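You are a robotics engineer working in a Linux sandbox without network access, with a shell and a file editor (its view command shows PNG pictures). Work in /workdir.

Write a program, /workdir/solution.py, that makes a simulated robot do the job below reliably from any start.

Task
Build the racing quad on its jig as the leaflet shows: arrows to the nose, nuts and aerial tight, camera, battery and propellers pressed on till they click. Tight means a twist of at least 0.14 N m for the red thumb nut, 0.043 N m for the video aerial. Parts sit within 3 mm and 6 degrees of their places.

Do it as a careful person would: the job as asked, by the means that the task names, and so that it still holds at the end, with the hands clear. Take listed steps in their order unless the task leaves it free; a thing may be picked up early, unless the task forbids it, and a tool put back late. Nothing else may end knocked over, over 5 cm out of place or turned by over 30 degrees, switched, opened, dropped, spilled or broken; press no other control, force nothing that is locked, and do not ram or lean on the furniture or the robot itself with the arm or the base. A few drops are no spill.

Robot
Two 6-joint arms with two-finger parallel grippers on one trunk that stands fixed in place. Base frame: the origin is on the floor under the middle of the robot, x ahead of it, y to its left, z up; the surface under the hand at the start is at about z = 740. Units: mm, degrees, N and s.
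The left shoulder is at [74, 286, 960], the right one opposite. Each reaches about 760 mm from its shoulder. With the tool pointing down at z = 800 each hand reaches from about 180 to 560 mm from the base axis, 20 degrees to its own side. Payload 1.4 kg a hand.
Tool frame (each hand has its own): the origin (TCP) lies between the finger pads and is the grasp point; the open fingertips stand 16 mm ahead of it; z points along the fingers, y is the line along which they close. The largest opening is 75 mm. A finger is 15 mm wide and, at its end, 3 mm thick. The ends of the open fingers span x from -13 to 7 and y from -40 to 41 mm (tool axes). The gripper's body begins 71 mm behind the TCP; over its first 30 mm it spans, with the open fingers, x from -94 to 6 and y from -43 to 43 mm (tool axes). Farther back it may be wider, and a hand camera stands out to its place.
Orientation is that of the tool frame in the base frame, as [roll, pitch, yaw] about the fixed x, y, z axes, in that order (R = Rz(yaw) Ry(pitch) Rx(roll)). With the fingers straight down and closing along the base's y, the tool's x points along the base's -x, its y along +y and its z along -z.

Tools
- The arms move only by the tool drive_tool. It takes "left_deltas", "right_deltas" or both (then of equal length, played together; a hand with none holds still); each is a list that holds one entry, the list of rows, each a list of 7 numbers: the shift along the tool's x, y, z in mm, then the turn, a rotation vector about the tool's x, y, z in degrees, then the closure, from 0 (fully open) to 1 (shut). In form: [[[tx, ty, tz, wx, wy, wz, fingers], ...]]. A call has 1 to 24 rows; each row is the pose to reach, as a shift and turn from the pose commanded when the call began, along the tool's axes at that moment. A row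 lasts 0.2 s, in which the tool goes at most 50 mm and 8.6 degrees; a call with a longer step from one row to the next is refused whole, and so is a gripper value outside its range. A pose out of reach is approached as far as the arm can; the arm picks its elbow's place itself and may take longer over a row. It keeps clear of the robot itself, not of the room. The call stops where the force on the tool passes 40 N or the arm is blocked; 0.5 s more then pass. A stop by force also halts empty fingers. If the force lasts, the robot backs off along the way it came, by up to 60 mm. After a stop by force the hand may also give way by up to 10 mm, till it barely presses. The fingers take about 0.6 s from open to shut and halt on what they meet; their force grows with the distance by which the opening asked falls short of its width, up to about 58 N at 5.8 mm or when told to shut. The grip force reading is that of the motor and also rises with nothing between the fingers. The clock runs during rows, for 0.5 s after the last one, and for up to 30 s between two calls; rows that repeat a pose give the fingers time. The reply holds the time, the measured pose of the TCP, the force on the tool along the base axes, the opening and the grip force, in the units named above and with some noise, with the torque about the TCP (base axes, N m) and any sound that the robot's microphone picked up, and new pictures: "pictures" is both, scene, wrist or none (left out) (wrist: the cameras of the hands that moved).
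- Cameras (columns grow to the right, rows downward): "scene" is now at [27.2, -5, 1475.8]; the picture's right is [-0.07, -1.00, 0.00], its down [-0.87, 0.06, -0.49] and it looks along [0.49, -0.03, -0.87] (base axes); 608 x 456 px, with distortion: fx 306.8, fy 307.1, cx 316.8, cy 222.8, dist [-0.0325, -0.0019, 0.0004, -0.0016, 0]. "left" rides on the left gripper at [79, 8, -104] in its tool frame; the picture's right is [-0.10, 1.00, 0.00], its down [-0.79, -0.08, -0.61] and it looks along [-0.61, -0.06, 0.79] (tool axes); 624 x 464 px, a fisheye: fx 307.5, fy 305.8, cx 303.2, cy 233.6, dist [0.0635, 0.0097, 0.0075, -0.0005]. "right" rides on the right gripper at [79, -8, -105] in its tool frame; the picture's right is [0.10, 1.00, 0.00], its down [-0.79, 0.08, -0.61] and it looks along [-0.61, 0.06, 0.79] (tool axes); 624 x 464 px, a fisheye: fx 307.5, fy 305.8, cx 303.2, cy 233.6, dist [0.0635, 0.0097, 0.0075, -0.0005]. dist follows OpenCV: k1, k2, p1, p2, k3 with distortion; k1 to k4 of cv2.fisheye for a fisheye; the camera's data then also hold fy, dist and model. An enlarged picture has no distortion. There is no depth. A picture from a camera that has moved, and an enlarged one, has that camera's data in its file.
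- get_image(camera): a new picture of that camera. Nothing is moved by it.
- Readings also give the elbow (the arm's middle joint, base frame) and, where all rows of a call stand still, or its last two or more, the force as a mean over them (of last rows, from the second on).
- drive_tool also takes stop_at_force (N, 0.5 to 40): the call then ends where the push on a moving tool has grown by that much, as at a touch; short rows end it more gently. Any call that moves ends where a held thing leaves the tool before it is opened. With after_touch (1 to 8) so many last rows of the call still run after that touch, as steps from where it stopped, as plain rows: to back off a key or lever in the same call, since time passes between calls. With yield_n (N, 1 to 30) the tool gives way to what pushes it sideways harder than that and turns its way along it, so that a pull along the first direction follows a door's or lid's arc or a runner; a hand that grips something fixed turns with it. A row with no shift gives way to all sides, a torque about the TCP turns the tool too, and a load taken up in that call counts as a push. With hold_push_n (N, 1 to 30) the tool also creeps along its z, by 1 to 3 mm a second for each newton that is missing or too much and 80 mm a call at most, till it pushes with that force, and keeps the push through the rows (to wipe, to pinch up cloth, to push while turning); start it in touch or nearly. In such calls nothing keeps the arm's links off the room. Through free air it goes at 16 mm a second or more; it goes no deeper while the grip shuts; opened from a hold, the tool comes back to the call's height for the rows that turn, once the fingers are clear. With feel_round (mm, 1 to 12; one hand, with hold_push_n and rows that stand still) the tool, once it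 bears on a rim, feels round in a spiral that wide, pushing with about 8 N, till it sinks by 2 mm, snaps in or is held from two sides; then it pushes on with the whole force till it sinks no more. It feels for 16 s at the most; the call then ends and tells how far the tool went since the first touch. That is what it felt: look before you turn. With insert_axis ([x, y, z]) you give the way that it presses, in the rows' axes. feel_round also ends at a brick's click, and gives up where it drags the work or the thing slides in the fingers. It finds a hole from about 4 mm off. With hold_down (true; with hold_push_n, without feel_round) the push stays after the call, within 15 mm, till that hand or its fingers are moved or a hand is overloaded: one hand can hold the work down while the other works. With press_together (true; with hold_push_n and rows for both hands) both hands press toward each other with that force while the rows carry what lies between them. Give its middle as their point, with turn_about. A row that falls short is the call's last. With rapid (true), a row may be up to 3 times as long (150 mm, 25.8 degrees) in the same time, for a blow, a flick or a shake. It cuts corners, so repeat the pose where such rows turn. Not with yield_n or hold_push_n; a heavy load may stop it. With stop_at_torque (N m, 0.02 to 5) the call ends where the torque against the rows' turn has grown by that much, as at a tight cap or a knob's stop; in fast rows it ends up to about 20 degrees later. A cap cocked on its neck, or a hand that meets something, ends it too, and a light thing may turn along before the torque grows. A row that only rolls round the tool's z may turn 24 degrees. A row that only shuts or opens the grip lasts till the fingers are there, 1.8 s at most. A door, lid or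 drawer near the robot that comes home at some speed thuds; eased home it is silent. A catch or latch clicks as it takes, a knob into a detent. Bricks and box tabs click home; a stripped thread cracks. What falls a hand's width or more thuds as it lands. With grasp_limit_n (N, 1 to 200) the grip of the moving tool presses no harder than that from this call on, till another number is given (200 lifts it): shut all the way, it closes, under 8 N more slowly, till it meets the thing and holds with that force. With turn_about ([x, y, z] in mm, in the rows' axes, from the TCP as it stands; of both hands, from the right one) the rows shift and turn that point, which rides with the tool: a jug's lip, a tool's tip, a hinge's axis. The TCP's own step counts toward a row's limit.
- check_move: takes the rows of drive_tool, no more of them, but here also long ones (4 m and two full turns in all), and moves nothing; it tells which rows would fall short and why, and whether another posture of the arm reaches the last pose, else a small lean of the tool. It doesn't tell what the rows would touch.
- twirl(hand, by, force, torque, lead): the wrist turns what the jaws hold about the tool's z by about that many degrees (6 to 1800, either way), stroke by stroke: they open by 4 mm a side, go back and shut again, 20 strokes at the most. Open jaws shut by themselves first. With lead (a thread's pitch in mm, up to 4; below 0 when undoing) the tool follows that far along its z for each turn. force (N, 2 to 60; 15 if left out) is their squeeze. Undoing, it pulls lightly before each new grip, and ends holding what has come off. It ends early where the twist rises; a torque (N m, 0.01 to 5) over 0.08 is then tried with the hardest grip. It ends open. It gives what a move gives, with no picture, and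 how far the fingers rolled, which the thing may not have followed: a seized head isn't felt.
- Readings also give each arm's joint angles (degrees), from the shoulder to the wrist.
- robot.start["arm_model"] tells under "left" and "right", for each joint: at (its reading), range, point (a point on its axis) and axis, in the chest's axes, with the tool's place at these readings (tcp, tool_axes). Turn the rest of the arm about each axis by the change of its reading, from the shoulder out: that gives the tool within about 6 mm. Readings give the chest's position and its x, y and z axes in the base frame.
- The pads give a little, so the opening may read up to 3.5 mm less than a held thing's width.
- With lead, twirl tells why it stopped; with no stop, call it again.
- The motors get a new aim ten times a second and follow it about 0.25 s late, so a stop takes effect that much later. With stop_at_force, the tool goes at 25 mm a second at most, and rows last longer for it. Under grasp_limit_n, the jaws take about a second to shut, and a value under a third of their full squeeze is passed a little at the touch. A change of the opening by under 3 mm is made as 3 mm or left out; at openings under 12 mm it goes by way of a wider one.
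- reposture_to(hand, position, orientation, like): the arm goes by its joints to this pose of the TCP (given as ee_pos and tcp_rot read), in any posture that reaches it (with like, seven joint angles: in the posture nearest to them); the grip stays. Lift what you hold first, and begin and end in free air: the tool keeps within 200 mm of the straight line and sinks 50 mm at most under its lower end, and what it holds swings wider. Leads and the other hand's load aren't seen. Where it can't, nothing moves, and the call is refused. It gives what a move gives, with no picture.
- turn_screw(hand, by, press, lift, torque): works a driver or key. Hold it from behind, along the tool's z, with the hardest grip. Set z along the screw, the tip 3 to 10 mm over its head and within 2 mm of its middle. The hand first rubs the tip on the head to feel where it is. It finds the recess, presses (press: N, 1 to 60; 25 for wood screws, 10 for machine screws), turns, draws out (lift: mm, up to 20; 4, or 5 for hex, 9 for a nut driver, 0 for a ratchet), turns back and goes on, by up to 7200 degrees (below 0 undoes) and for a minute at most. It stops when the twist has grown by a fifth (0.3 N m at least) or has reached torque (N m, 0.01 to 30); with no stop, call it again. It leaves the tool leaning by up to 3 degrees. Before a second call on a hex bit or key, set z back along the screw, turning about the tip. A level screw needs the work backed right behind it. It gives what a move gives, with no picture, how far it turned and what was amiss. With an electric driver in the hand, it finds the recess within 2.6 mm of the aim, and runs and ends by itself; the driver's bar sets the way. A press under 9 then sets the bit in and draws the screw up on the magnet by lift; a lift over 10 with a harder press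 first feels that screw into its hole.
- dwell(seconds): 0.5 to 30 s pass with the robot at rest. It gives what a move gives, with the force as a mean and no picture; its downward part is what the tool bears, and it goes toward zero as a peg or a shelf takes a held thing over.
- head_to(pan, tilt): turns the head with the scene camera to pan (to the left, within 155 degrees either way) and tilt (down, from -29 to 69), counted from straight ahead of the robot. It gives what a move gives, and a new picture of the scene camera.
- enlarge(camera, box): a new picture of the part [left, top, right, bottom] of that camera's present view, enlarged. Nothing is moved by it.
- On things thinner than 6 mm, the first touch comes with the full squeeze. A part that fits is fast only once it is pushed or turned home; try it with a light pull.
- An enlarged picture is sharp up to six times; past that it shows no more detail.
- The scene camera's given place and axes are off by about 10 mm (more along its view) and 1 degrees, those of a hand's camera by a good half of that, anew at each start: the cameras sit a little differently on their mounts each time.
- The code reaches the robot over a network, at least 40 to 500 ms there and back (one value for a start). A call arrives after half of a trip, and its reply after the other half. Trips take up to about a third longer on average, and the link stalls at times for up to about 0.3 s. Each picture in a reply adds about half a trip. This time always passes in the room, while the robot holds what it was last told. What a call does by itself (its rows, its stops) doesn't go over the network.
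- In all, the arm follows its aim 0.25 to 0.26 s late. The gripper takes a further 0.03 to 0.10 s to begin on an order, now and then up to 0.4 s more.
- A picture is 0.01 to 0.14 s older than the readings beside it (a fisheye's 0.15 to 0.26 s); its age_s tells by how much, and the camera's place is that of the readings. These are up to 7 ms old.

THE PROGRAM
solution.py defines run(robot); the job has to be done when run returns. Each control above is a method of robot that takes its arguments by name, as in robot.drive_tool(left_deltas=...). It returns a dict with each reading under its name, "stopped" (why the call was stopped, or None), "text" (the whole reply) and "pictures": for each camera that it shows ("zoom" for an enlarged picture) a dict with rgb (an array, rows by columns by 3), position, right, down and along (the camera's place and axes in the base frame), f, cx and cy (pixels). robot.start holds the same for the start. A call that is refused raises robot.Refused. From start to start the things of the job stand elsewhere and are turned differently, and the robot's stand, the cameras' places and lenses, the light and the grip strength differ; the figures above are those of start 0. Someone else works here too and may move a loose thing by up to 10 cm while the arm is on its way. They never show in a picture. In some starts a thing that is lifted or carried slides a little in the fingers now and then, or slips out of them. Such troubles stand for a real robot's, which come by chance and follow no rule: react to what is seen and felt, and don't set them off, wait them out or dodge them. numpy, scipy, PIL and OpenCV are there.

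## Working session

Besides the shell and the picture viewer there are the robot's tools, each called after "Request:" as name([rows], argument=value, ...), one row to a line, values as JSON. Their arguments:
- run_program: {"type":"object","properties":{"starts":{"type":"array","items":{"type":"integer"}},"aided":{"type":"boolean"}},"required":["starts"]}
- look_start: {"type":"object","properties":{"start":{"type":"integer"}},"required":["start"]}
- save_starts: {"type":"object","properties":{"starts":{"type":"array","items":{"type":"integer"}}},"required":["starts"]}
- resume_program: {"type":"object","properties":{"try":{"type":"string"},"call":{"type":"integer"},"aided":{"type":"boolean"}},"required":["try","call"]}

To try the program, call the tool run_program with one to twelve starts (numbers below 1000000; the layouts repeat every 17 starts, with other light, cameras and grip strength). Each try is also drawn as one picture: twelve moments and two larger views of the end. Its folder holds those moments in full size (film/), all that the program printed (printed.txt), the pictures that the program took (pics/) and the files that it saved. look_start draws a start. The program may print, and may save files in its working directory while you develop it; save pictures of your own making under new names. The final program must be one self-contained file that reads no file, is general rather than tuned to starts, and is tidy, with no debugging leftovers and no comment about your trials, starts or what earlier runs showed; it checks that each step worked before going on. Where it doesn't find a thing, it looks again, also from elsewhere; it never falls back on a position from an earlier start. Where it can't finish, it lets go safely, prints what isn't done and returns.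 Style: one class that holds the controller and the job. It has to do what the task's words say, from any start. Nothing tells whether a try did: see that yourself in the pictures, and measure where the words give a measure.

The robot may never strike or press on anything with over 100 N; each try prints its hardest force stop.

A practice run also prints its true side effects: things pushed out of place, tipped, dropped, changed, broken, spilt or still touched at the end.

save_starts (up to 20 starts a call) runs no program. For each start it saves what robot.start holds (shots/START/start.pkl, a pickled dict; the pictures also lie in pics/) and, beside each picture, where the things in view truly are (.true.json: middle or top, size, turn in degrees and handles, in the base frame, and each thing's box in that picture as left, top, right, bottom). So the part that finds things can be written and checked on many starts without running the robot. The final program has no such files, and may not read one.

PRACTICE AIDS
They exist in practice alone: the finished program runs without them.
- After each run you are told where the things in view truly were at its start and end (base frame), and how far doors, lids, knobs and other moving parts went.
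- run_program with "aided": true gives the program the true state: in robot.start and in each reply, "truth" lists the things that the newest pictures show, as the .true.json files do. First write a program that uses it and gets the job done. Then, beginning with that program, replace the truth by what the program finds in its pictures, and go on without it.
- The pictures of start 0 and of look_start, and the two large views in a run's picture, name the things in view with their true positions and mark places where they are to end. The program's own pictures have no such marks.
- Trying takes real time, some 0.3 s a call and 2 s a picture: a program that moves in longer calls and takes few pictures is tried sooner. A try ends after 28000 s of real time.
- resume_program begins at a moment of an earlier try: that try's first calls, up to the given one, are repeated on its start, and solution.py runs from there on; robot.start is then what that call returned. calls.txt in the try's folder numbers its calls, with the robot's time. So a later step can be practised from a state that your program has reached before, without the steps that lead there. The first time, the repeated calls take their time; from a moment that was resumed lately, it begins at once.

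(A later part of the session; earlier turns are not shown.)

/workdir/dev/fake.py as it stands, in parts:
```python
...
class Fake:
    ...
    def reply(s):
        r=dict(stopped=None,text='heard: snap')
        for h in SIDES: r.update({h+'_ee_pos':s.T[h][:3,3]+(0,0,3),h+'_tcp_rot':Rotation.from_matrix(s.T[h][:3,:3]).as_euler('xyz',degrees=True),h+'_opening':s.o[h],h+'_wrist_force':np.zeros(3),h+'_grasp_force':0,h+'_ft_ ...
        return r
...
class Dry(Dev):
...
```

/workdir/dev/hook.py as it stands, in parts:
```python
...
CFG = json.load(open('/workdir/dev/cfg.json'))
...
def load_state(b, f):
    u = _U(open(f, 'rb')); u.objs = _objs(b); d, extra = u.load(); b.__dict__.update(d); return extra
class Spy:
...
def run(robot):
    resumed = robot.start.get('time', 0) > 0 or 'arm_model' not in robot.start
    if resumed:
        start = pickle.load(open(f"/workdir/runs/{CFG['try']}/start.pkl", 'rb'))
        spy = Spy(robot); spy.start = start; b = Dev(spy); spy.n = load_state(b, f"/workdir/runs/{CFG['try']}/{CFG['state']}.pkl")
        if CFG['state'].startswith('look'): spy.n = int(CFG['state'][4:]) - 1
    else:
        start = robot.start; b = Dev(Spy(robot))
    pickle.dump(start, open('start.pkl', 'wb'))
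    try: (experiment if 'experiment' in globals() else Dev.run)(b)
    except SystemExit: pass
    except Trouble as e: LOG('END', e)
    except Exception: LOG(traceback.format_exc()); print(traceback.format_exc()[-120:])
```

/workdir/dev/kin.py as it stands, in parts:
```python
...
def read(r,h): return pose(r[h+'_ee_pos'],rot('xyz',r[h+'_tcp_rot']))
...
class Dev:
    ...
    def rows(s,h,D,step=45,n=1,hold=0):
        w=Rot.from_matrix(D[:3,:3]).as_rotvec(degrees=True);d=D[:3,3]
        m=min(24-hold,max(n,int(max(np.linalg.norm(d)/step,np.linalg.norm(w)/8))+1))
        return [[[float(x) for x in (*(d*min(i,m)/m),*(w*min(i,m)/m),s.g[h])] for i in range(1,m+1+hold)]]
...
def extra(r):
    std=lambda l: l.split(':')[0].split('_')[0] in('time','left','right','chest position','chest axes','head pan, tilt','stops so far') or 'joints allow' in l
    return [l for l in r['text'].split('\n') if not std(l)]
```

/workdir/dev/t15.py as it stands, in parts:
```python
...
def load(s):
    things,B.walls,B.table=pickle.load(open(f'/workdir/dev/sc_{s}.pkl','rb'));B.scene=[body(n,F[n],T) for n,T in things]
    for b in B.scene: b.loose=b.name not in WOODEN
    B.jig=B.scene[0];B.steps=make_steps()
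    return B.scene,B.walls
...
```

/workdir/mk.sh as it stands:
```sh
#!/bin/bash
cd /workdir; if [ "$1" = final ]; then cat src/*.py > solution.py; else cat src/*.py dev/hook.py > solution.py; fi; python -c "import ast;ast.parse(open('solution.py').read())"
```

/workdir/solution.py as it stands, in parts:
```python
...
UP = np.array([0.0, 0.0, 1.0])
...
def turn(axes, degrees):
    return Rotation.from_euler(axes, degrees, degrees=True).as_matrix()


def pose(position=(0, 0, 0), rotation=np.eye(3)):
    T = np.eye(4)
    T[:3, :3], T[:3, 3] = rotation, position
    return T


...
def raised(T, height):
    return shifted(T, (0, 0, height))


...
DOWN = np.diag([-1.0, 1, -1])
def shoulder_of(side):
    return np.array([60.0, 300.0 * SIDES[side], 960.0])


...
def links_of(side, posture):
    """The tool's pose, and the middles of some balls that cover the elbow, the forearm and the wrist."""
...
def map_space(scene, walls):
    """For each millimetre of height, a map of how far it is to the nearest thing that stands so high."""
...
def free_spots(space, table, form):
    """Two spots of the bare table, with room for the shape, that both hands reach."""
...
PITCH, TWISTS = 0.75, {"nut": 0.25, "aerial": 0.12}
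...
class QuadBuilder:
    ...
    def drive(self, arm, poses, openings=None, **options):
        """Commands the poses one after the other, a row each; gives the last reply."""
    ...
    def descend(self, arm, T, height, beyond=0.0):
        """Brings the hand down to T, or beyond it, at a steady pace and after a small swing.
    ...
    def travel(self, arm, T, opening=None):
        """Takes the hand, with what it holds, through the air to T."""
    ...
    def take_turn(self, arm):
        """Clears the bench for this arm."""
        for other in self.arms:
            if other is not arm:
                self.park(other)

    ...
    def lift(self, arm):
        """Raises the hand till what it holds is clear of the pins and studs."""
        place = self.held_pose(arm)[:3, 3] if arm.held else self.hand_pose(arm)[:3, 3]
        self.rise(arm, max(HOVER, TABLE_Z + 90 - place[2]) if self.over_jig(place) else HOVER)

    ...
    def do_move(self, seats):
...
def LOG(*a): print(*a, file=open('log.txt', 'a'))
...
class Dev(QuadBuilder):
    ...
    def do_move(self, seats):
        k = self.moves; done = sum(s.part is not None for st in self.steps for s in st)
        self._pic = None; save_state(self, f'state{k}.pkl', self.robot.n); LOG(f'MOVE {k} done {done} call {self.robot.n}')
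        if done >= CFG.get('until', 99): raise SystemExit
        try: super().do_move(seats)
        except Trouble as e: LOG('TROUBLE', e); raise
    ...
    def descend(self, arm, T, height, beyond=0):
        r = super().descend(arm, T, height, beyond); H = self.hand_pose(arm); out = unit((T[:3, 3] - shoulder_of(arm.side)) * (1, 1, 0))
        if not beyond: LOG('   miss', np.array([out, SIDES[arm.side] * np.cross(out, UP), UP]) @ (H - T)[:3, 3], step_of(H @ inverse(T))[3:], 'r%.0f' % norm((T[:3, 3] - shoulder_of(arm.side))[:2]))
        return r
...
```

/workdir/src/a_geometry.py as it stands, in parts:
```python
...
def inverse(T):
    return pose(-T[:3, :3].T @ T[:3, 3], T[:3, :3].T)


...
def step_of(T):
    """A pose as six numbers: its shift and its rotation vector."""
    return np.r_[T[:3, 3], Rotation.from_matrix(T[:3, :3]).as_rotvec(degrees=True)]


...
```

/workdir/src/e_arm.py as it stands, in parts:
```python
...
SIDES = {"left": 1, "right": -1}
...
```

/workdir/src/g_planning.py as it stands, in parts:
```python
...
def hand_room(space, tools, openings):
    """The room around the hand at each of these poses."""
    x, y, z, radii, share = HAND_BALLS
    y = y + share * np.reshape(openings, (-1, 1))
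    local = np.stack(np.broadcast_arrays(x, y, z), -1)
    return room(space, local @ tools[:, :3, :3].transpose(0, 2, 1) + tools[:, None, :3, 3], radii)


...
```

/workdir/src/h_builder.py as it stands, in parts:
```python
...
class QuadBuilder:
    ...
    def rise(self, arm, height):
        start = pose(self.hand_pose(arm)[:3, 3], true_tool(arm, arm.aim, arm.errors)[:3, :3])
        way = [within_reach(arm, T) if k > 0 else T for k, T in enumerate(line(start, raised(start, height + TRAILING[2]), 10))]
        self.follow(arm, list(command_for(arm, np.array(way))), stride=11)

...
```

```bash
cd /workdir && grep -A1 "^MOVE" runs/028_start23/log.txt | grep -B1 "pick nut" | cut -c1-170; python - <<'E'
import pickle;s=pickle.load(open('/workdir/runs/028_start23/start.pkl','rb'));print([k for k in s])
E
ls shots | head -3; cat shots/0/pics/*scene.true.json | head -c 500
./ed <<'E'
sub('e_','''def posture_of(side, T):''','''def give_of(side, posture, force):
    """By how many degrees each joint stays behind its command while the tool presses with this force."""
    levers = (links_of(side, posture + 0.01 * np.eye(6))[0] - links_of(side, posture)[0])[:, :3, 3] / np.radians(0.01)
    return levers @ force / 1000 / JOINT_STIFFNESS


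def posture_of(side, T):''',"DOWN = np.diag(","JOINT_STIFFNESS = np.radians([80, 80, 80, 10, 10, 10.0])  # N m for each degree\nDOWN = np.diag(")
E
cat > dev/extra.py <<'E'
def experiment(b):
    data=[]
    spot=free_spots(map_space(b.scene,b.walls),b.table,b.forms['nut'])[0]
    for arm in b.arms:
      for pitch in (0,30):
        out=spot-shoulder_of(arm.side);R=turn('z',np.degrees(np.arctan2(out[1],out[0]))+pitch)@DOWN@turn('y',-pitch)
        T=pose(spot+(15+2*(pitch>0))*UP,R);b.take_turn(arm);b.travel(arm,raised(T,40),0);b.descend(arm,T,30,3)
        q=posture_of(arm.side,arm.aim);rng=np.random.default_rng(pitch)
        for F in [(0,0,0),(0,0,-6),(0,0,-12),(3,3,-12),(-3,3,-18),(3,-3,-18),(-3,-3,-24),(0,0,-24),(0,0,-12),(0,0,0)]:
            q1=q+give_of(arm.side,q,np.array(F,float));rows=list(links_of(arm.side,np.linspace(posture_of(arm.side,arm.aim),q1,5))[0])
            r=b.drive(arm,rows[1:]+rows[-1:]*2)
            data.append((arm.side,F,q1,posture_of(arm.side,arm.read),r[arm.side+'_wrist_force'],r[arm.side+'_ft_torque'],r['stopped']));pickle.dump(data,open('data.pkl','wb'))
            if r['stopped']: break
        b.lift(arm)
    stroke=b.stroke;n=[0]
    def st(arm,goal,hold,a,e,**o):
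        r=stroke(arm,goal,hold,a,e,**o)
        if abs(a-e)<20 or r[0] or n[0]:
            t=b.robot.r.get_image(camera='scene').get('truth');n[0]+=1
            LOG('   TRUTH',[x for x in (t if isinstance(t,list) else t.get('things',t)) if 'nut' in str(x)])
            if n[0]>34: raise SystemExit
        return r
    b.stroke=st;TWISTS['nut']=0.25
    src=open('solution.py').read() if 0 else None
    class Never(float):
        def __lt__(s,o): return False
    TWISTS['nut']=Never(0.25)
    b.do_move([s for s in b.steps[8] if s.part is None])
E
```

```text
MOVE 13 done 12 call 267
 pick nut left cost 5.6 final w 19.4 at [ 5. -0. 23.] pitch 22 22 open 35.4 28.4 stroke 105.0 from [389.  46. 740.] to [411. 205. 809.]
--
MOVE 14 done 13 call 397
 pick nut right cost 7.3 final w 19.4 at [-6.  0. 22.] pitch 32 32 open 35.4 35.4 stroke 90.0 from [ 412. -245.  740.] to [412. 101. 809.]
['stopped', 'text', 'time', 'left_ee_pos', 'left_tcp_rot', 'left_wrist_force', 'left_ft_torque', 'left_opening', 'left_grasp_force', 'left_joint angles', 'left_elbow', 'right_ee_pos', 'right_tcp_rot', 'right_wrist_force', 'right_ft_torque', 'right_opening', 'right_grasp_force', 'right_joint angles', 'right_elbow', 'chest position', 'chest axes', 'head pan, tilt', 'pictures', 'arm_model']
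0
1
10
{"time_s": 0.0, "things": [{"name": "bottom plate", "centre": [394.0, -395.0, 768.0], "size": [179.0, 62.0, 57.0], "yaw": 127.0, "tilt": 0, "foot_top_z": [740.0, 796.0], "box": [423, 214, 471, 258]}, {"name": "green motor arm", "centre": [335.0, 194.0, 755.0], "size": [104.0, 28.0, 30.0], "yaw": 94.0, "tilt": 0, "foot_top_z": [740.0, 770.0], "box": [211, 260, 240, 273]}, {"name": "green motor arm", "centre": [460.0, 205.0, 755.0], "size": [104.0, 28.0, 30.0], "yaw": 88.0, "tilt": 0, "foot_top_z"
```

```bash
cd /workdir && python - <<'E'
s=open('dev/extra.py').read()
s=s[:s.index("            t=b.robot.r.get_image")]+'''            t=b.robot.r.get_image(camera=arm.side).get('truth') or [];n[0]+=1
            LOG('   TRUTH',[(x.get('centre'),x.get('yaw')) for x in (t if isinstance(t,list) else t.get('things',[])) if 'nut' in str(x)])
            if n[0]>34: raise SystemExit
            return r[0],1.9
        return r
    b.stroke=st
    b.do_move([s for s in b.steps[8] if s.part is None])
'''
open('dev/extra.py','w').write(s)
E
echo '{"try":"028_start23","state":"state13"}' > dev/cfg.json; ./mk.sh; python - <<'E'
import os;os.chdir('/tmp')
src=open('/workdir/dev/fake.py').read().split("os.chdir('/tmp')")[0];exec(src)
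f=Fake(4);f.width=0;f.get_image=lambda **k:{};b=Dry(Spy(f));load_state(b,'/workdir/runs/028_start23/state13.pkl')
for a in b.arms: f.T[a.side]=a.aim;a.calibrated=True
try: experiment(b)
except SystemExit: print('exit')
print(b.robot.n,[s.name for s in b.steps[8]])
E
```

```text
101 ['nut', 'nut']
```

Request:
resume_program(try="028_start23", call=267, aided=true)

```text
start 23: the program ran to its end; ended at 583 s after 11 calls; force stops 0; side effects: none; picture: runs/029_start23/film.png
truly, at the start (base frame, mm): bottom plate middle [285.0, -185.0, 778.0], turned -44.0 degrees; green motor arm middle [277.0, 222.0, 755.0], turned 69.0 degrees; green motor arm middle [359.0, 345.0, 755.0], turned 99.0 degrees; purple motor arm middle [296.0, 367.0, 755.0], turned 107.0 degrees; purple motor arm middle [433.0, 349.0, 755.0], turned 121.0 degrees; red speed controller board middle [287.0, 74.0, 746.0], turned -21.0 degrees; blue flight controller board middle [323.0, 12.0, 746.0], turned -60.0 degrees; yellow video transmitter board middle [258.0, -265.0, 746.0], turned -126.0 degrees; top plate middle [362.0, -99.0, 759.0], turned -90.0 degrees; spacer sleeve middle [529.0, -29.0, 767.0], turned -90.0 degrees; spacer sleeve middle [529.0, -84.0, 767.0], turned -90.0 degrees; green push-on propeller middle [435.0, 514.0, 745.0], turned -90.0 degrees; green push-on propeller middle [317.0, 486.0, 745.0], turned -92.0 degrees; purple push-on propeller middle [383.0, 499.0, 745.0], turned -80.0 degrees; purple push-on propeller middle [260.0, 493.0, 745.0], turned -89.0 degrees; red thumb nut middle [391.0, 35.0, 747.0], turned 96.0 degrees
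truly, at the end (base frame, mm): bottom plate middle [414.0, 139.0, 790.0], turned -89.0 degrees; green motor arm middle [462.0, 95.0, 780.0], turned -43.0 degrees; green motor arm middle [368.0, 189.0, 780.0], turned 133.0 degrees; purple motor arm middle [461.0, 188.0, 780.0], turned 45.0 degrees; purple motor arm middle [368.0, 94.0, 780.0], turned -135.0 degrees; red speed controller board middle [414.0, 141.0, 775.0], turned -89.0 degrees; blue flight controller board middle [414.0, 141.0, 787.0], turned -89.0 degrees; yellow video transmitter board middle [414.0, 141.0, 799.0], turned -89.0 degrees; top plate middle [414.0, 141.0, 812.0], turned -88.0 degrees; spacer sleeve middle [413.0, 193.0, 785.0], turned -142.0 degrees; spacer sleeve middle [415.0, 89.0, 785.0], turned -42.0 degrees; green push-on propeller middle [435.0, 514.0, 745.0], turned -90.0 degrees; green push-on propeller middle [317.0, 486.0, 745.0], turned -92.0 degrees; purple push-on propeller middle [383.0, 499.0, 745.0], turned -80.0 degrees; purple push-on propeller middle [260.0, 493.0, 745.0], turned -89.0 degrees; red thumb nut middle [391.0, 35.0, 747.0], turned 96.0 degrees
```

```bash
cd /workdir; tail -22 runs/029_start23/log.txt | sed 's/  */ /g' | cut -c1-220; cat runs/029_start23/printed.txt
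```

```text
 268 drive l n8 [428.5 8.4 793.8] F [0. 0. 0.] o 0.0 g 39.1 
 269 drive l n13 [433.3 2.3 759.4] F [-2. 1. 3.] o 0.0 g 39.9 
 270 drive l n6 [433.3 2.2 759.5] F [-2. 0. 2.] o 0.0 g 39.2 
 271 drive l n6 [436. -0.4 759.1] F [ 0. -1. 9.] o 0.0 g 39.5 
 272 drive l n6 [437.4 -1.9 758.5] F [-0. -0. 15.] o 0.0 g 39.7 
 273 drive l n6 [435.5 2.1 759.5] F [-5. -3. 14.] o 0.0 g 38.9 
 274 drive l n6 [432.4 2.5 756.8] F [ 1. -3. 20.] o 0.0 g 39.8 
 275 drive l n6 [450.1 -14.6 789.1] F [-1. 2. 28.] o 0.0 g 38.9 
 276 drive l n6 [449.2 -13.1 800.6] F [-2. 1. 0.] o 0.0 g 39.2 stopped in row 1 (left hand): the arm was blocked (hand on something outside); the commanded pose is now the measured one stops so far: 1 stopped in row 1 (l
 277 drive l n6 [460.5 -21.2 827.2] F [ 2. -3. 1.] o 0.0 g 39.3 stops so far: 1
 278 drive l n6 [437. -2.6 769.1] F [-3. 0. 6.] o 0.0 g 39.3 stopped in row 6 (left hand): the arm was blocked; the commanded pose is now the measured one stops so far: 2 stopped in row 6 (left hand): the arm was blocked
END the left arm was stopped: stopped in row 6 (left hand): the arm was blocked; the commanded pose is now the measured one
```

```bash
cd /workdir && cat > /tmp/k.py <<'E'
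exec(open('/workdir/dev/rp.py').read().split('if __name__')[0])
D=pickle.load(open(sys.argv[1],'rb'))
for side,F,qc,qr,f,t,st in D:
    T=links_of(side,qr)[0];J=np.array([np.r_[(U[:3,3]-T[:3,3])/1000,np.radians(step_of(U@inverse(T))[3:])] for U in links_of(side,qr+.01*np.eye(6))[0]])/np.radians(.01)
    print(side[0],F,'cmd',qc,'d',qc-qr,'tau',np.array2string(-J@np.r_[f,t],precision=2),'F',np.round(f))
E
python /tmp/k.py /workdir/runs/029_start23/data.pkl | sed 's/  */ /g'
```

```text
l (0, 0, 0) cmd [-38.6 86.4 14.7 81.9 1.3 -0.6] d [ 0.4 1.3 -0.7 -0.8 0.2 -0.6] tau [ 0.57 0.72 0.08 -0.53 0.23 -0.09] F [-2. 0. 2.]
l (0, 0, -6) cmd [-38.6 88.4 15.5 80. 1.2 -0.6] d [ 0.3 3.1 0.8 -2.2 0.4 -0.5] tau [ 0.36 4.29 1.91 -0.37 0.11 -0.01] F [ 0. -1. 9.]
l (0, 0, -12) cmd [-38.6 90.4 16.4 78. 1. -0.6] d [ 0.4 5.5 0.6 -3.1 0.2 -0.5] tau [ 0.12 6.65 2.81 -0.87 -0.01 -0.02] F [-0. -0. 15.]
l (3, 3, -12) cmd [-37.1 90.3 16.3 77.4 5. -1.6] d [ 1.7 6.4 -1.5 -3.7 3.9 -1.5] tau [ 2.55 6.17 2.37 -1.23 0.89 -0.26] F [-5. -3. 14.]
l (-3, 3, -18) cmd [-38.4 93. 17.9 81.8 1.3 -0.6] d [ 0.5 6.8 4.1 -1.7 0.5 -0.5] tau [ 0.83 9.62 4.37 -0.65 0.26 -0.03] F [ 1. -3. 20.]
l (3, -3, -18) cmd [-38.8 91.7 16.5 70.3 0.4 -0.4] d [ 0.3 12. -1.9 -8.1 0. -0.4] tau [-0.52 13.04 5.7 -1.34 -0.2 0.06] F [-1. 2. 28.]
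l (-3, -3, -24) cmd [-40. 94.4 18.1 74.8 -3.3 0.6] d [-1.1 13.6 4.4 -7.4 -3.7 0.7] tau [ 0.13 -0.26 -0.36 -0.46 0.02 0. ] F [-2. 1. 0.]
```

```bash
cd /workdir && python - <<'E'
s=open('dev/extra.py').read()
s=s.replace("    spot=free_spots(map_space(b.scene,b.walls),b.table,b.forms['nut'])[0]\n","")
s=s.replace("for pitch in (0,30):","for pitch,spot in ((5,np.array([265,30,740.])),(35,np.array([340,-20*SIDES[arm.side]-15,740.]))):")
s=s.replace("q=posture_of(arm.side,arm.aim);","q=posture_of(arm.side,arm.aim);LOG('Q',q,hand_room(map_space(b.scene,b.walls),raised(T,3)[None],0));")
s=s.replace("(3,3,-12),(-3,3,-18),(3,-3,-18),(-3,-3,-24)","(2,2,-12),(-2,2,-18),(2,-2,-18),(-2,-2,-24)")
s=s.replace("        b.lift(arm)","        b.rise(arm,20);b.lift(arm)")
open('dev/extra.py','w').write(s)
E
./mk.sh; cat > dev/dry_resume.py <<'E'
import os;os.chdir('/tmp');open('log.txt','w')
src=open('/workdir/dev/fake.py').read().split("os.chdir('/tmp')")[0];exec(src)
f=Fake(4);f.width=0;f.get_image=lambda **k:{};f.dwell=lambda **k:f.reply();b=Dry(Spy(f));load_state(b,f"/workdir/runs/{CFG['try']}/{CFG['state']}.pkl")
for a in b.arms: f.T[a.side]=a.aim;a.calibrated=True
try: experiment(b)
except SystemExit: print('exit')
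print(b.robot.n)
E
python dev/dry_resume.py; grep -A1 "^Q" /tmp/log.txt | grep "^Q"
```

```text
95
Q [-52.5  41.2 103.5  33.2   1.6   3.3] [[28.4]
Q [-55.1  42.4 106.2   5.5  22.8  33.5] [[-0.6]
Q [57.4 43.9 98.4 31.4  2.1  7.4] [[28.4]
Q [ 40.5  34.6 121.9  -5.7  24.1  38.1] [[23. ]
```

```bash
cd /workdir && sed -i 's/\[340,-20\*SIDES\[arm.side\]-15,740.\]/[335,8,740.]/' dev/extra.py && ./mk.sh && python dev/dry_resume.py; grep "^Q" /tmp/log.txt
```

```text
Q [-52.5  41.2 103.5  33.2   1.6   3.3] [[28.4]
Q [-52.3  37.4 116.5   0.6  23.   34.1] [[20.7]
Q [57.4 43.9 98.4 31.4  2.1  7.4] [[28.4]
Q [ 41.3  34.4 122.2  -5.9  24.1  38.1] [[25.4]Traceback (most recent call last):
  File "/workdir/dev/dry_resume.py", line 5, in <module>
    try: experiment(b)
         ~~~~~~~~~~^^^
  File "<string>", line 24, in experiment
  File "<string>", line 2230, in do_move
  File "<string>", line 2085, in do_move
  File "<string>", line 1934, in put
  File "<string>", line 1995, in screw
Trouble: the nut did not get tight
```

Request:
resume_program(try="028_start23", call=267, aided=true)

```text
start 23: the program ran to its end; ended at 735 s after 80 calls; force stops 0; side effects: quad nut0 is still touched; picture: runs/030_start23/film.png
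truly, at the start (base frame, mm): bottom plate middle [285.0, -185.0, 778.0], turned -44.0 degrees; green motor arm middle [277.0, 222.0, 755.0], turned 69.0 degrees; green motor arm middle [359.0, 345.0, 755.0], turned 99.0 degrees; purple motor arm middle [296.0, 367.0, 755.0], turned 107.0 degrees; purple motor arm middle [433.0, 349.0, 755.0], turned 121.0 degrees; red speed controller board middle [287.0, 74.0, 746.0], turned -21.0 degrees; blue flight controller board middle [323.0, 12.0, 746.0], turned -60.0 degrees; yellow video transmitter board middle [258.0, -265.0, 746.0], turned -126.0 degrees; top plate middle [362.0, -99.0, 759.0], turned -90.0 degrees; spacer sleeve middle [529.0, -29.0, 767.0], turned -90.0 degrees; spacer sleeve middle [529.0, -84.0, 767.0], turned -90.0 degrees; green push-on propeller middle [435.0, 514.0, 745.0], turned -90.0 degrees; green push-on propeller middle [317.0, 486.0, 745.0], turned -92.0 degrees; purple push-on propeller middle [383.0, 499.0, 745.0], turned -80.0 degrees; purple push-on propeller middle [260.0, 493.0, 745.0], turned -89.0 degrees; red thumb nut middle [391.0, 35.0, 747.0], turned 96.0 degrees
truly, at the end (base frame, mm): bottom plate middle [414.0, 140.0, 790.0], turned -90.0 degrees; green motor arm middle [462.0, 95.0, 780.0], turned -43.0 degrees; green motor arm middle [368.0, 189.0, 780.0], turned 133.0 degrees; purple motor arm middle [461.0, 188.0, 780.0], turned 45.0 degrees; purple motor arm middle [368.0, 94.0, 780.0], turned -134.0 degrees; red speed controller board middle [414.0, 141.0, 775.0], turned -89.0 degrees; blue flight controller board middle [414.0, 141.0, 787.0], turned -89.0 degrees; yellow video transmitter board middle [414.0, 141.0, 799.0], turned -89.0 degrees; top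 plate middle [414.0, 141.0, 812.0], turned -89.0 degrees; spacer sleeve middle [414.0, 194.0, 785.0], turned -142.0 degrees; spacer sleeve middle [415.0, 89.0, 785.0], turned -42.0 degrees; green push-on propeller middle [435.0, 514.0, 745.0], turned -90.0 degrees; green push-on propeller middle [317.0, 486.0, 745.0], turned -92.0 degrees; purple push-on propeller middle [383.0, 499.0, 745.0], turned -80.0 degrees; purple push-on propeller middle [260.0, 493.0, 745.0], turned -89.0 degrees; red thumb nut middle [413.0, 193.0, 835.0], turned 10.0 degrees
```

```bash
cd /workdir; tail -n 30 runs/030_start23/log.txt | cut -c1-220; cat dev/extra.py; wc -l src/*.py; ls runs/030_start23 | head -30
```

```text
  328 LOOK f591 0.8s tip [-0.4 -1.   1.4  0.1  0.1  0.1] ji74 tr100 topl96 bopl41 grar63 grar72 puar67 rebo57 blbo30 nu77 ca65
  329 drive l n16  [400.1  31.8 761.7] F [ 1. -1.  1.] o 35.1 g 0.2  
   miss [ 6.9 -1.7  0. ] [-3.5 -5.5  0.8] r417
  330 LOOK f875 0.6s tip [-0.5 -0.4 -0.4  0.  -0.1  0.1] ji54 bopl26 grar67 puar59 nu53 ca14
  331 drive l n17  [399.6  33.7 762.9] F [-1.  0. -0.] o 35.1 g 0.0  
   miss [ 3.5 -1.8  0.7] [-3.4 -5.8  0.7] r418
  332 LOOK f878 0.5s tip [ 0.4  0.1  0.3  0.  -0.1 -0. ] ji57 bopl28 puar83 nu55 ca22
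  333 drive l n17  [397.7  34.5 763.1] F [-0.  1. -1.] o 35.1 g 0.0  
   miss [ 1.5 -1.7  1.2] [-3.5 -5.9  0.9] r418
  334 LOOK f878 0.4s tip [-0.1 -0.5 -0.1 -0.   0.1 -0. ] ji62 bopl26 puar77 nu62 ca16
  335 drive l n17  [396.1  33.9 764.4] F [-0.  0.  0.] o 35.1 g 0.0  
   miss [0.6 0.1 2.2] [-3.6 -5.8  0.7] r418
  336 LOOK f879 0.4s tip [ 0.  -0.2  0.1 -0.   0.1 -0. ] ji55 bopl27 puar73 nu65 ca2
  337 drive l n1 grasp_lim=45.0 [395.7  34.  765.3] F [ 1. -1.  1.] o 17.6 g 40.6  
  338 drive l n6  [388.6  39.5 806.4] F [-1.  1. -1.] o 17.6 g 40.6  
  339 drive l n19  [396.8 202.4 862.4] F [-2.  1. -1.] o 17.6 g 40.4  
  340 drive l n10  [401.  203.3 837.5] F [-1.  0.  1.] o 17.6 g 40.3  
   miss [-13.6  -3.8  -8.1] [-3. -6.  1.] r359
  341 LOOK f885 1.0s tip [ 0.6 -0.2  0.9 -0.  -0.2 -0.1] ji46 topl74 bopl36 grar56 grar40 puar68 rebo53 blbo42 yebo31 nu40 sl98 grip [ 0.3 -0.1 -1.4  0.1 -1.3  0. ] SLID
  342 drive l n12  [411.9 196.7 848.3] F [ 0. -1.  1.] o 17.6 g 40.2  
   miss [-1.5  0.1  4.3] [-3.1 -6.   0.9] r360
  343 LOOK f860 0.9s tip [-0.  -0.4 -0.4 -0.  -0.   0. ] ji57 topl73 bopl48 grar61 grar52 puar63 rebo54 blbo39 yebo43 nu12 sl83 grip [-0.1  0.  -0.1 -0.  -0.1  0. ] 
  344 drive l n11  [414.2 197.2 846.1] F [ 2. -1. -0.] o 17.6 g 40.3  
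   miss [ 0.9 -0.8  1.5] [-3.2 -5.9  1. ] r359
  345 LOOK f863 1.0s tip [-0.  -0.1  0.1 -0.  -0.  -0. ] ji63 topl73 bopl48 grar58 grar54 puar65 rebo54 blbo37 yebo40 nu12 sl98 grip [-0.1  0.  -0.  -0.  -0.  -0. ] 
  346 drive l n11  [412.1 196.9 845.2] F [-0. -0.  1.] o 17.6 g 40.6  
   miss [-1.2  0.   0.8] [-3.2 -6.1  0.9] r359
  347 LOOK f866 0.9s tip [ 0.   0.1 -0.1 -0.1 -0.   0. ] ji65 topl76 bopl48 grar62 grar52 puar64 rebo57 blbo36 yebo48 nu8 sl91 grip [-0.  0.  0. -0.  0.  0.] 
TROUBLE the nut could not be lined up
END the nut could not be lined up
def experiment(b):
    data=[]
    for arm in b.arms:
      for pitch,spot in ((5,np.array([265,30,740.])),(35,np.array([335,8,740.]))):
        out=spot-shoulder_of(arm.side);R=turn('z',np.degrees(np.arctan2(out[1],out[0]))+pitch)@DOWN@turn('y',-pitch)
        T=pose(spot+(15+2*(pitch>0))*UP,R);b.take_turn(arm);b.travel(arm,raised(T,40),0);b.descend(arm,T,30,3)
        q=posture_of(arm.side,arm.aim);LOG('Q',q,hand_room(map_space(b.scene,b.walls),raised(T,3)[None],0));rng=np.random.default_rng(pitch)
        for F in [(0,0,0),(0,0,-6),(0,0,-12),(2,2,-12),(-2,2,-18),(2,-2,-18),(-2,-2,-24),(0,0,-24),(0,0,-12),(0,0,0)]:
            q1=q+give_of(arm.side,q,np.array(F,float));rows=list(links_of(arm.side,np.linspace(posture_of(arm.side,arm.aim),q1,5))[0])
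            r=b.drive(arm,rows[1:]+rows[-1:]*2)
            data.append((arm.side,F,q1,posture_of(arm.side,arm.read),r[arm.side+'_wrist_force'],r[arm.side+'_ft_torque'],r['stopped']));pickle.dump(data,open('data.pkl','wb'))
            if r['stopped']: break
        b.rise(arm,20);b.lift(arm)
    stroke=b.stroke;n=[0]
    def st(arm,goal,hold,a,e,**o):
        r=stroke(arm,goal,hold,a,e,**o)
        if abs(a-e)<20 or r[0] or n[0]:
            t=b.robot.r.get_image(camera=arm.side).get('truth') or [];n[0]+=1
            LOG('   TRUTH',[(x.get('centre'),x.get('yaw')) for x in (t if isinstance(t,list) else t.get('things',[])) if 'nut' in str(x)])
            if n[0]>34: raise SystemExit
            return r[0],1.9
        return r
    b.stroke=st
    b.do_move([s for s in b.steps[8] if s.part is None])
    86 src/a_geometry.py
   162 src/b_solids.py
   126 src/c_parts.py
    15 src/c_robot.py
   287 src/d_vision.py
   125 src/e_arm.py
   243 src/f_finding.py
   364 src/g_planning.py
    24 src/g_steps.py
   733 src/h_builder.py
  2165 total
calls.txt
data.pkl
film
film.png
log.txt
look328.pkl
look330.pkl
look332.pkl
look334.pkl
look336.pkl
look341.pkl
look343.pkl
look345.pkl
look347.pkl
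ov328.jpg
ov330.jpg
ov332.jpg
ov334.jpg
ov336.jpg
ov341.jpg
ov343.jpg
ov345.jpg
ov347.jpg
pics
printed.txt
solution.py
start.pkl
state13.pkl
```

```bash
cd /workdir; cat /tmp/k.py; python /tmp/k.py /workdir/runs/030_start23/data.pkl 2>&1 | tail -n 70
```

```text
exec(open('/workdir/dev/rp.py').read().split('if __name__')[0])
D=pickle.load(open(sys.argv[1],'rb'))
for side,F,qc,qr,f,t,st in D:
    T=links_of(side,qr)[0];J=np.array([np.r_[(U[:3,3]-T[:3,3])/1000,np.radians(step_of(U@inverse(T))[3:])] for U in links_of(side,qr+.01*np.eye(6))[0]])/np.radians(.01)
    print(side[0],F,'cmd',qc,'d',qc-qr,'tau',np.array2string(-J@np.r_[f,t],precision=2),'F',np.round(f))
l (0, 0, 0) cmd [-52.5  41.2 103.5  33.2   1.6   3.3] d [ 0.4  0.6  0.9 -1.3  0.2 -0.5] tau [ 0.1   1.    0.27 -0.27  0.04 -0.02] F [-1.  0.  3.]
l (0, 0, -6) cmd [-52.5  42.6 104.1  32.    1.5   3.3] d [ 0.3  2.1  1.4 -2.4  0.5 -0.5] tau [ 0.3   3.16  1.52 -0.36  0.17 -0.05] F [-1. -1. 10.]
l (0, 0, -12) cmd [-52.5  44.  104.8  30.8   1.4   3.3] d [ 0.3  3.5  2.  -3.5  0.5 -0.4] tau [ 0.13  5.23  2.69 -0.45  0.08 -0.02] F [ 0. -1. 16.]
l (2, 2, -12) cmd [-51.8  44.1 104.9  31.3   4.1   2.6] d [ 0.9  3.5  2.1 -2.8  2.9 -1. ] tau [ 1.    4.38  1.72 -0.8   0.52 -0.16] F [-3. -1. 14.]
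l (-2, 2, -18) cmd [-52.5  45.9 106.3  33.5   1.    3.4] d [ 0.2  5.3  3.4 -0.9  0.3 -0.2] tau [ 0.09  7.71  4.64 -0.    0.02  0.03] F [ 2. -2. 21.]
l (2, -2, -18) cmd [-52.4  45.  104.7  25.7   1.7   3.3] d [ 0.3  4.4  2.  -8.5  0.9 -0.5] tau [ 0.26  5.72  1.31 -1.87  0.18  0.  ] F [-3.  3. 20.]
l (-2, -2, -24) cmd [-53.2  46.8 106.   27.9  -1.4   4.1] d [-0.2  6.2  3.2 -6.3 -1.6  0.3] tau [-0.74  8.66  3.76 -1.31 -0.35  0.13] F [ 1.  2. 27.]
l (0, 0, -24) cmd [-52.5  46.9 106.2  28.4   1.3   3.4] d [ 0.2  6.3  3.3 -5.7  0.5 -0.4] tau [-0.2   8.58  3.71 -1.27 -0.04  0.03] F [-0.  1. 27.]
l (0, 0, -12) cmd [-52.5  44.  104.8  30.8   1.4   3.3] d [ 0.3  3.5  2.  -3.3  0.6 -0.5] tau [ 0.07  4.74  2.24 -0.53  0.04 -0.01] F [-0.  0. 14.]
l (0, 0, 0) cmd [-52.5  41.2 103.5  33.2   1.6   3.3] d [ 0.2  0.8  0.6 -0.9  0.8 -0.5] tau [ 0.18  1.12  0.54 -0.12  0.1  -0.02] F [-0. -0.  3.]
l (0, 0, 0) cmd [-52.3  37.4 116.5   0.6  23.   34.1] d [ 0.3  0.9  0.4 -0.9 -0.3 -0.4] tau [ 0.24  0.82  0.03 -0.18 -0.03  0.01] F [-2.  1.  3.]
l (0, 0, -6) cmd [-52.3  39.  117.5   2.9  21.7  34.1] d [ 0.3  2.5  1.2  1.7 -1.6 -0.2] tau [ 0.05  3.95  1.68  0.25 -0.39  0.06] F [-2.  2. 11.]
l (0, 0, -12) cmd [-52.3  40.7 118.5   5.3  20.4  34.2] d [ 0.4  4.1  2.3  3.9 -2.8 -0. ] tau [ 0.31  6.06  2.85  0.61 -0.52  0.04] F [-2.  2. 17.]
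l (2, 2, -12) cmd [-51.4  40.8 118.6   5.8  23.1  33.6] d [ 1.2  4.1  2.4  4.4 -0.7 -0.6] tau [ 0.73  5.78  2.99  0.77 -0.34 -0.01] F [-3.  0. 15.]
l (-2, 2, -18) cmd [-52.3  42.8 120.3  11.4  19.1  33.9] d [ 0.4  6.1  4.2  9.4 -4.5 -0.3] tau [ 1.16  6.87  3.61  0.92 -0.27 -0.01] F [-3. -0. 18.]
l (2, -2, -18) cmd [-52.3  42.  118.6   4.   19.1  34.7] d [ 0.4  5.3  2.4  2.7 -4.3  0.2] tau [ 0.44  6.27  2.01  0.01 -0.56  0.11] F [-5.  4. 19.]
l (-2, -2, -24) cmd [-53.1  44.  120.3   9.6  15.1  35. ] d [-0.4  7.4  3.9  8.3 -8.2  0.8] tau [-0.01  7.64  3.28  0.59 -0.94  0.14] F [-3.  3. 22.]
l (0, 0, -24) cmd [-52.3  44.1 120.4  10.1  17.8  34.4] d [ 0.4  7.5  4.   9.  -5.7  0.1] tau [ 0.19  8.63  3.99  0.82 -0.88  0.14] F [-3.  3. 24.]
l (0, 0, -12) cmd [-52.3  40.7 118.5   5.3  20.4  34.2] d [ 0.5  4.3  1.8  4.9 -3.3 -0.1] tau [ 1.    3.24  0.68 -0.19 -0.02 -0.  ] F [-5.  2. 10.]
l (0, 0, 0) cmd [-52.3  37.4 116.5   0.6  23.   34.1] d [ 0.   1.4  0.   3.9 -2.5  0.3] tau [-0.1  -0.29 -0.01  0.05 -0.02  0.01] F [ 1. -0. -1.]
r (0, 0, 0) cmd [57.4 43.9 98.4 31.4  2.1  7.4] d [-0.5  0.6  0.9 -1.2  0.   1. ] tau [-0.    0.92  0.33 -0.17 -0.   -0.02] F [-0. -0.  3.]
r (0, 0, -6) cmd [57.4 45.4 99.1 30.8  2.1  7.5] d [-0.4  2.1  1.7 -1.8 -0.2  0.9] tau [-0.59  2.97  1.25 -0.39 -0.24  0.04] F [-2.  0.  9.]
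r (0, 0, -12) cmd [57.4 47.  99.9 30.2  2.1  7.5] d [-0.4  3.5  2.5 -2.4 -0.2  0.9] tau [-0.12  5.32  3.01 -0.03 -0.04  0.03] F [ 0.  1. 14.]
r (2, 2, -12) cmd [57.3 46.6 99.1 26.4  1.5  7.7] d [-0.5  3.1  1.7 -6.1 -0.7  1.1] tau [-0.66  3.8   1.1  -0.93 -0.27  0.09] F [-3. -1. 12.]
r (-2, 2, -18) cmd [ 58.2  48.5 100.5  28.8   4.7   6.9] d [ 0.1  4.9  3.1 -3.7  1.8  0.2] tau [ 0.23  6.93  3.4  -0.46  0.05  0.03] F [ 0. -0. 19.]
r (2, -2, -18) cmd [ 56.7  48.7 100.9  30.5  -0.6   8.2] d [-1.   5.1  3.3 -2.1 -2.9  1.5] tau [-1.21  7.57  3.79 -0.38 -0.61  0.19] F [-3.  2. 21.]
r (-2, -2, -24) cmd [ 57.6  50.5 102.3  32.9   2.6   7.3] d [-0.4  6.9  4.4  0.3 -0.2  0.7] tau [0.23 9.83 5.8  0.21 0.01 0.02] F [ 2.  2. 26.]
r (0, 0, -24) cmd [ 57.4  50.1 101.5  29.1   2.    7.6] d [-0.3  6.4  4.  -3.4 -0.6  0.8] tau [-0.04  8.87  4.71 -0.28 -0.03  0.  ] F [ 1.  1. 24.]
r (0, 0, -12) cmd [57.4 47.  99.9 30.2  2.1  7.5] d [-0.3  3.6  2.4 -2.3 -0.5  0.8] tau [ 0.24  4.95  2.17 -0.52  0.08  0.03] F [-0. -1. 14.]
r (0, 0, 0) cmd [57.4 43.9 98.4 31.4  2.1  7.4] d [-0.2  0.6  1.  -1.3 -0.5  0.7] tau [-0.17  0.54  0.09 -0.18 -0.09  0.03] F [-1. -0.  2.]
r (0, 0, 0) cmd [ 41.3  34.4 122.2  -5.9  24.1  38.1] d [-0.5  1.   0.2 -0.5  0.4  1. ] tau [ 0.02  1.74  0.8   0.21 -0.18  0.01] F [-1. -1.  5.]
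r (0, 0, -6) cmd [ 41.3  36.1 123.2  -3.   22.8  38.1] d [-0.4  2.5  1.4  2.1 -1.   0.9] tau [ 0.1   3.65  1.63  0.37 -0.36  0.09] F [-1. -2. 11.]
r (0, 0, -12) cmd [ 41.3  37.7 124.2  -0.   21.5  38. ] d [-0.4  4.   2.4  5.  -2.4  0.9] tau [-0.21  5.65  3.03  0.95 -0.7   0.09] F [-2. -1. 15.]
r (2, 2, -12) cmd [ 41.3  37.3 123.4  -3.6  21.3  38.5] d [-0.3  3.6  1.5  1.5 -2.7  1.3] tau [-0.03  4.57  1.38  0.11 -0.59  0.15] F [-3. -4. 14.]
r (-2, 2, -18) cmd [ 42.2  39.4 125.3   3.2  22.9  37.4] d [ 0.3  5.5  3.4  7.9 -1.6  0.5] tau [ 0.92  6.82  3.93  1.32 -0.34 -0.05] F [ 1. -2. 18.]
r (2, -2, -18) cmd [ 40.5  39.4 125.2   2.7  17.6  38.5] d [-1.   5.6  2.9  8.  -6.4  1.6] tau [-1.13  7.29  4.14  1.39 -1.27  0.13] F [-3.  1. 20.]
r (-2, -2, -24) cmd [ 41.4  41.5 127.1   9.5  19.1  37.5] d [-0.4  7.1  4.6 14.3 -5.3  0.5] tau [ 0.63  9.8   6.4   2.4  -0.78 -0.15] F [ 2. -0. 25.]
r (0, 0, -24) cmd [ 41.3  41.1 126.3   5.9  18.9  38. ] d [-0.4  7.   4.  10.6 -5.4  0.9] tau [-0.1   9.19  4.99  1.59 -1.1   0.09] F [-2. -2. 25.]
r (0, 0, -12) cmd [ 41.3  37.7 124.2  -0.   21.5  38. ] d [-0.4  4.   2.1  5.4 -2.8  1. ] tau [ 0.36  5.46  2.8   0.89 -0.48 -0.02] F [-1. -2. 15.]
r (0, 0, 0) cmd [ 41.3  34.4 122.2  -5.9  24.1  38.1] d [-0.2  0.9  0.2 -0.4 -0.5  1. ] tau [-0.34  0.38 -0.1  -0.13 -0.22  0.07] F [-1. -0.  2.]
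```

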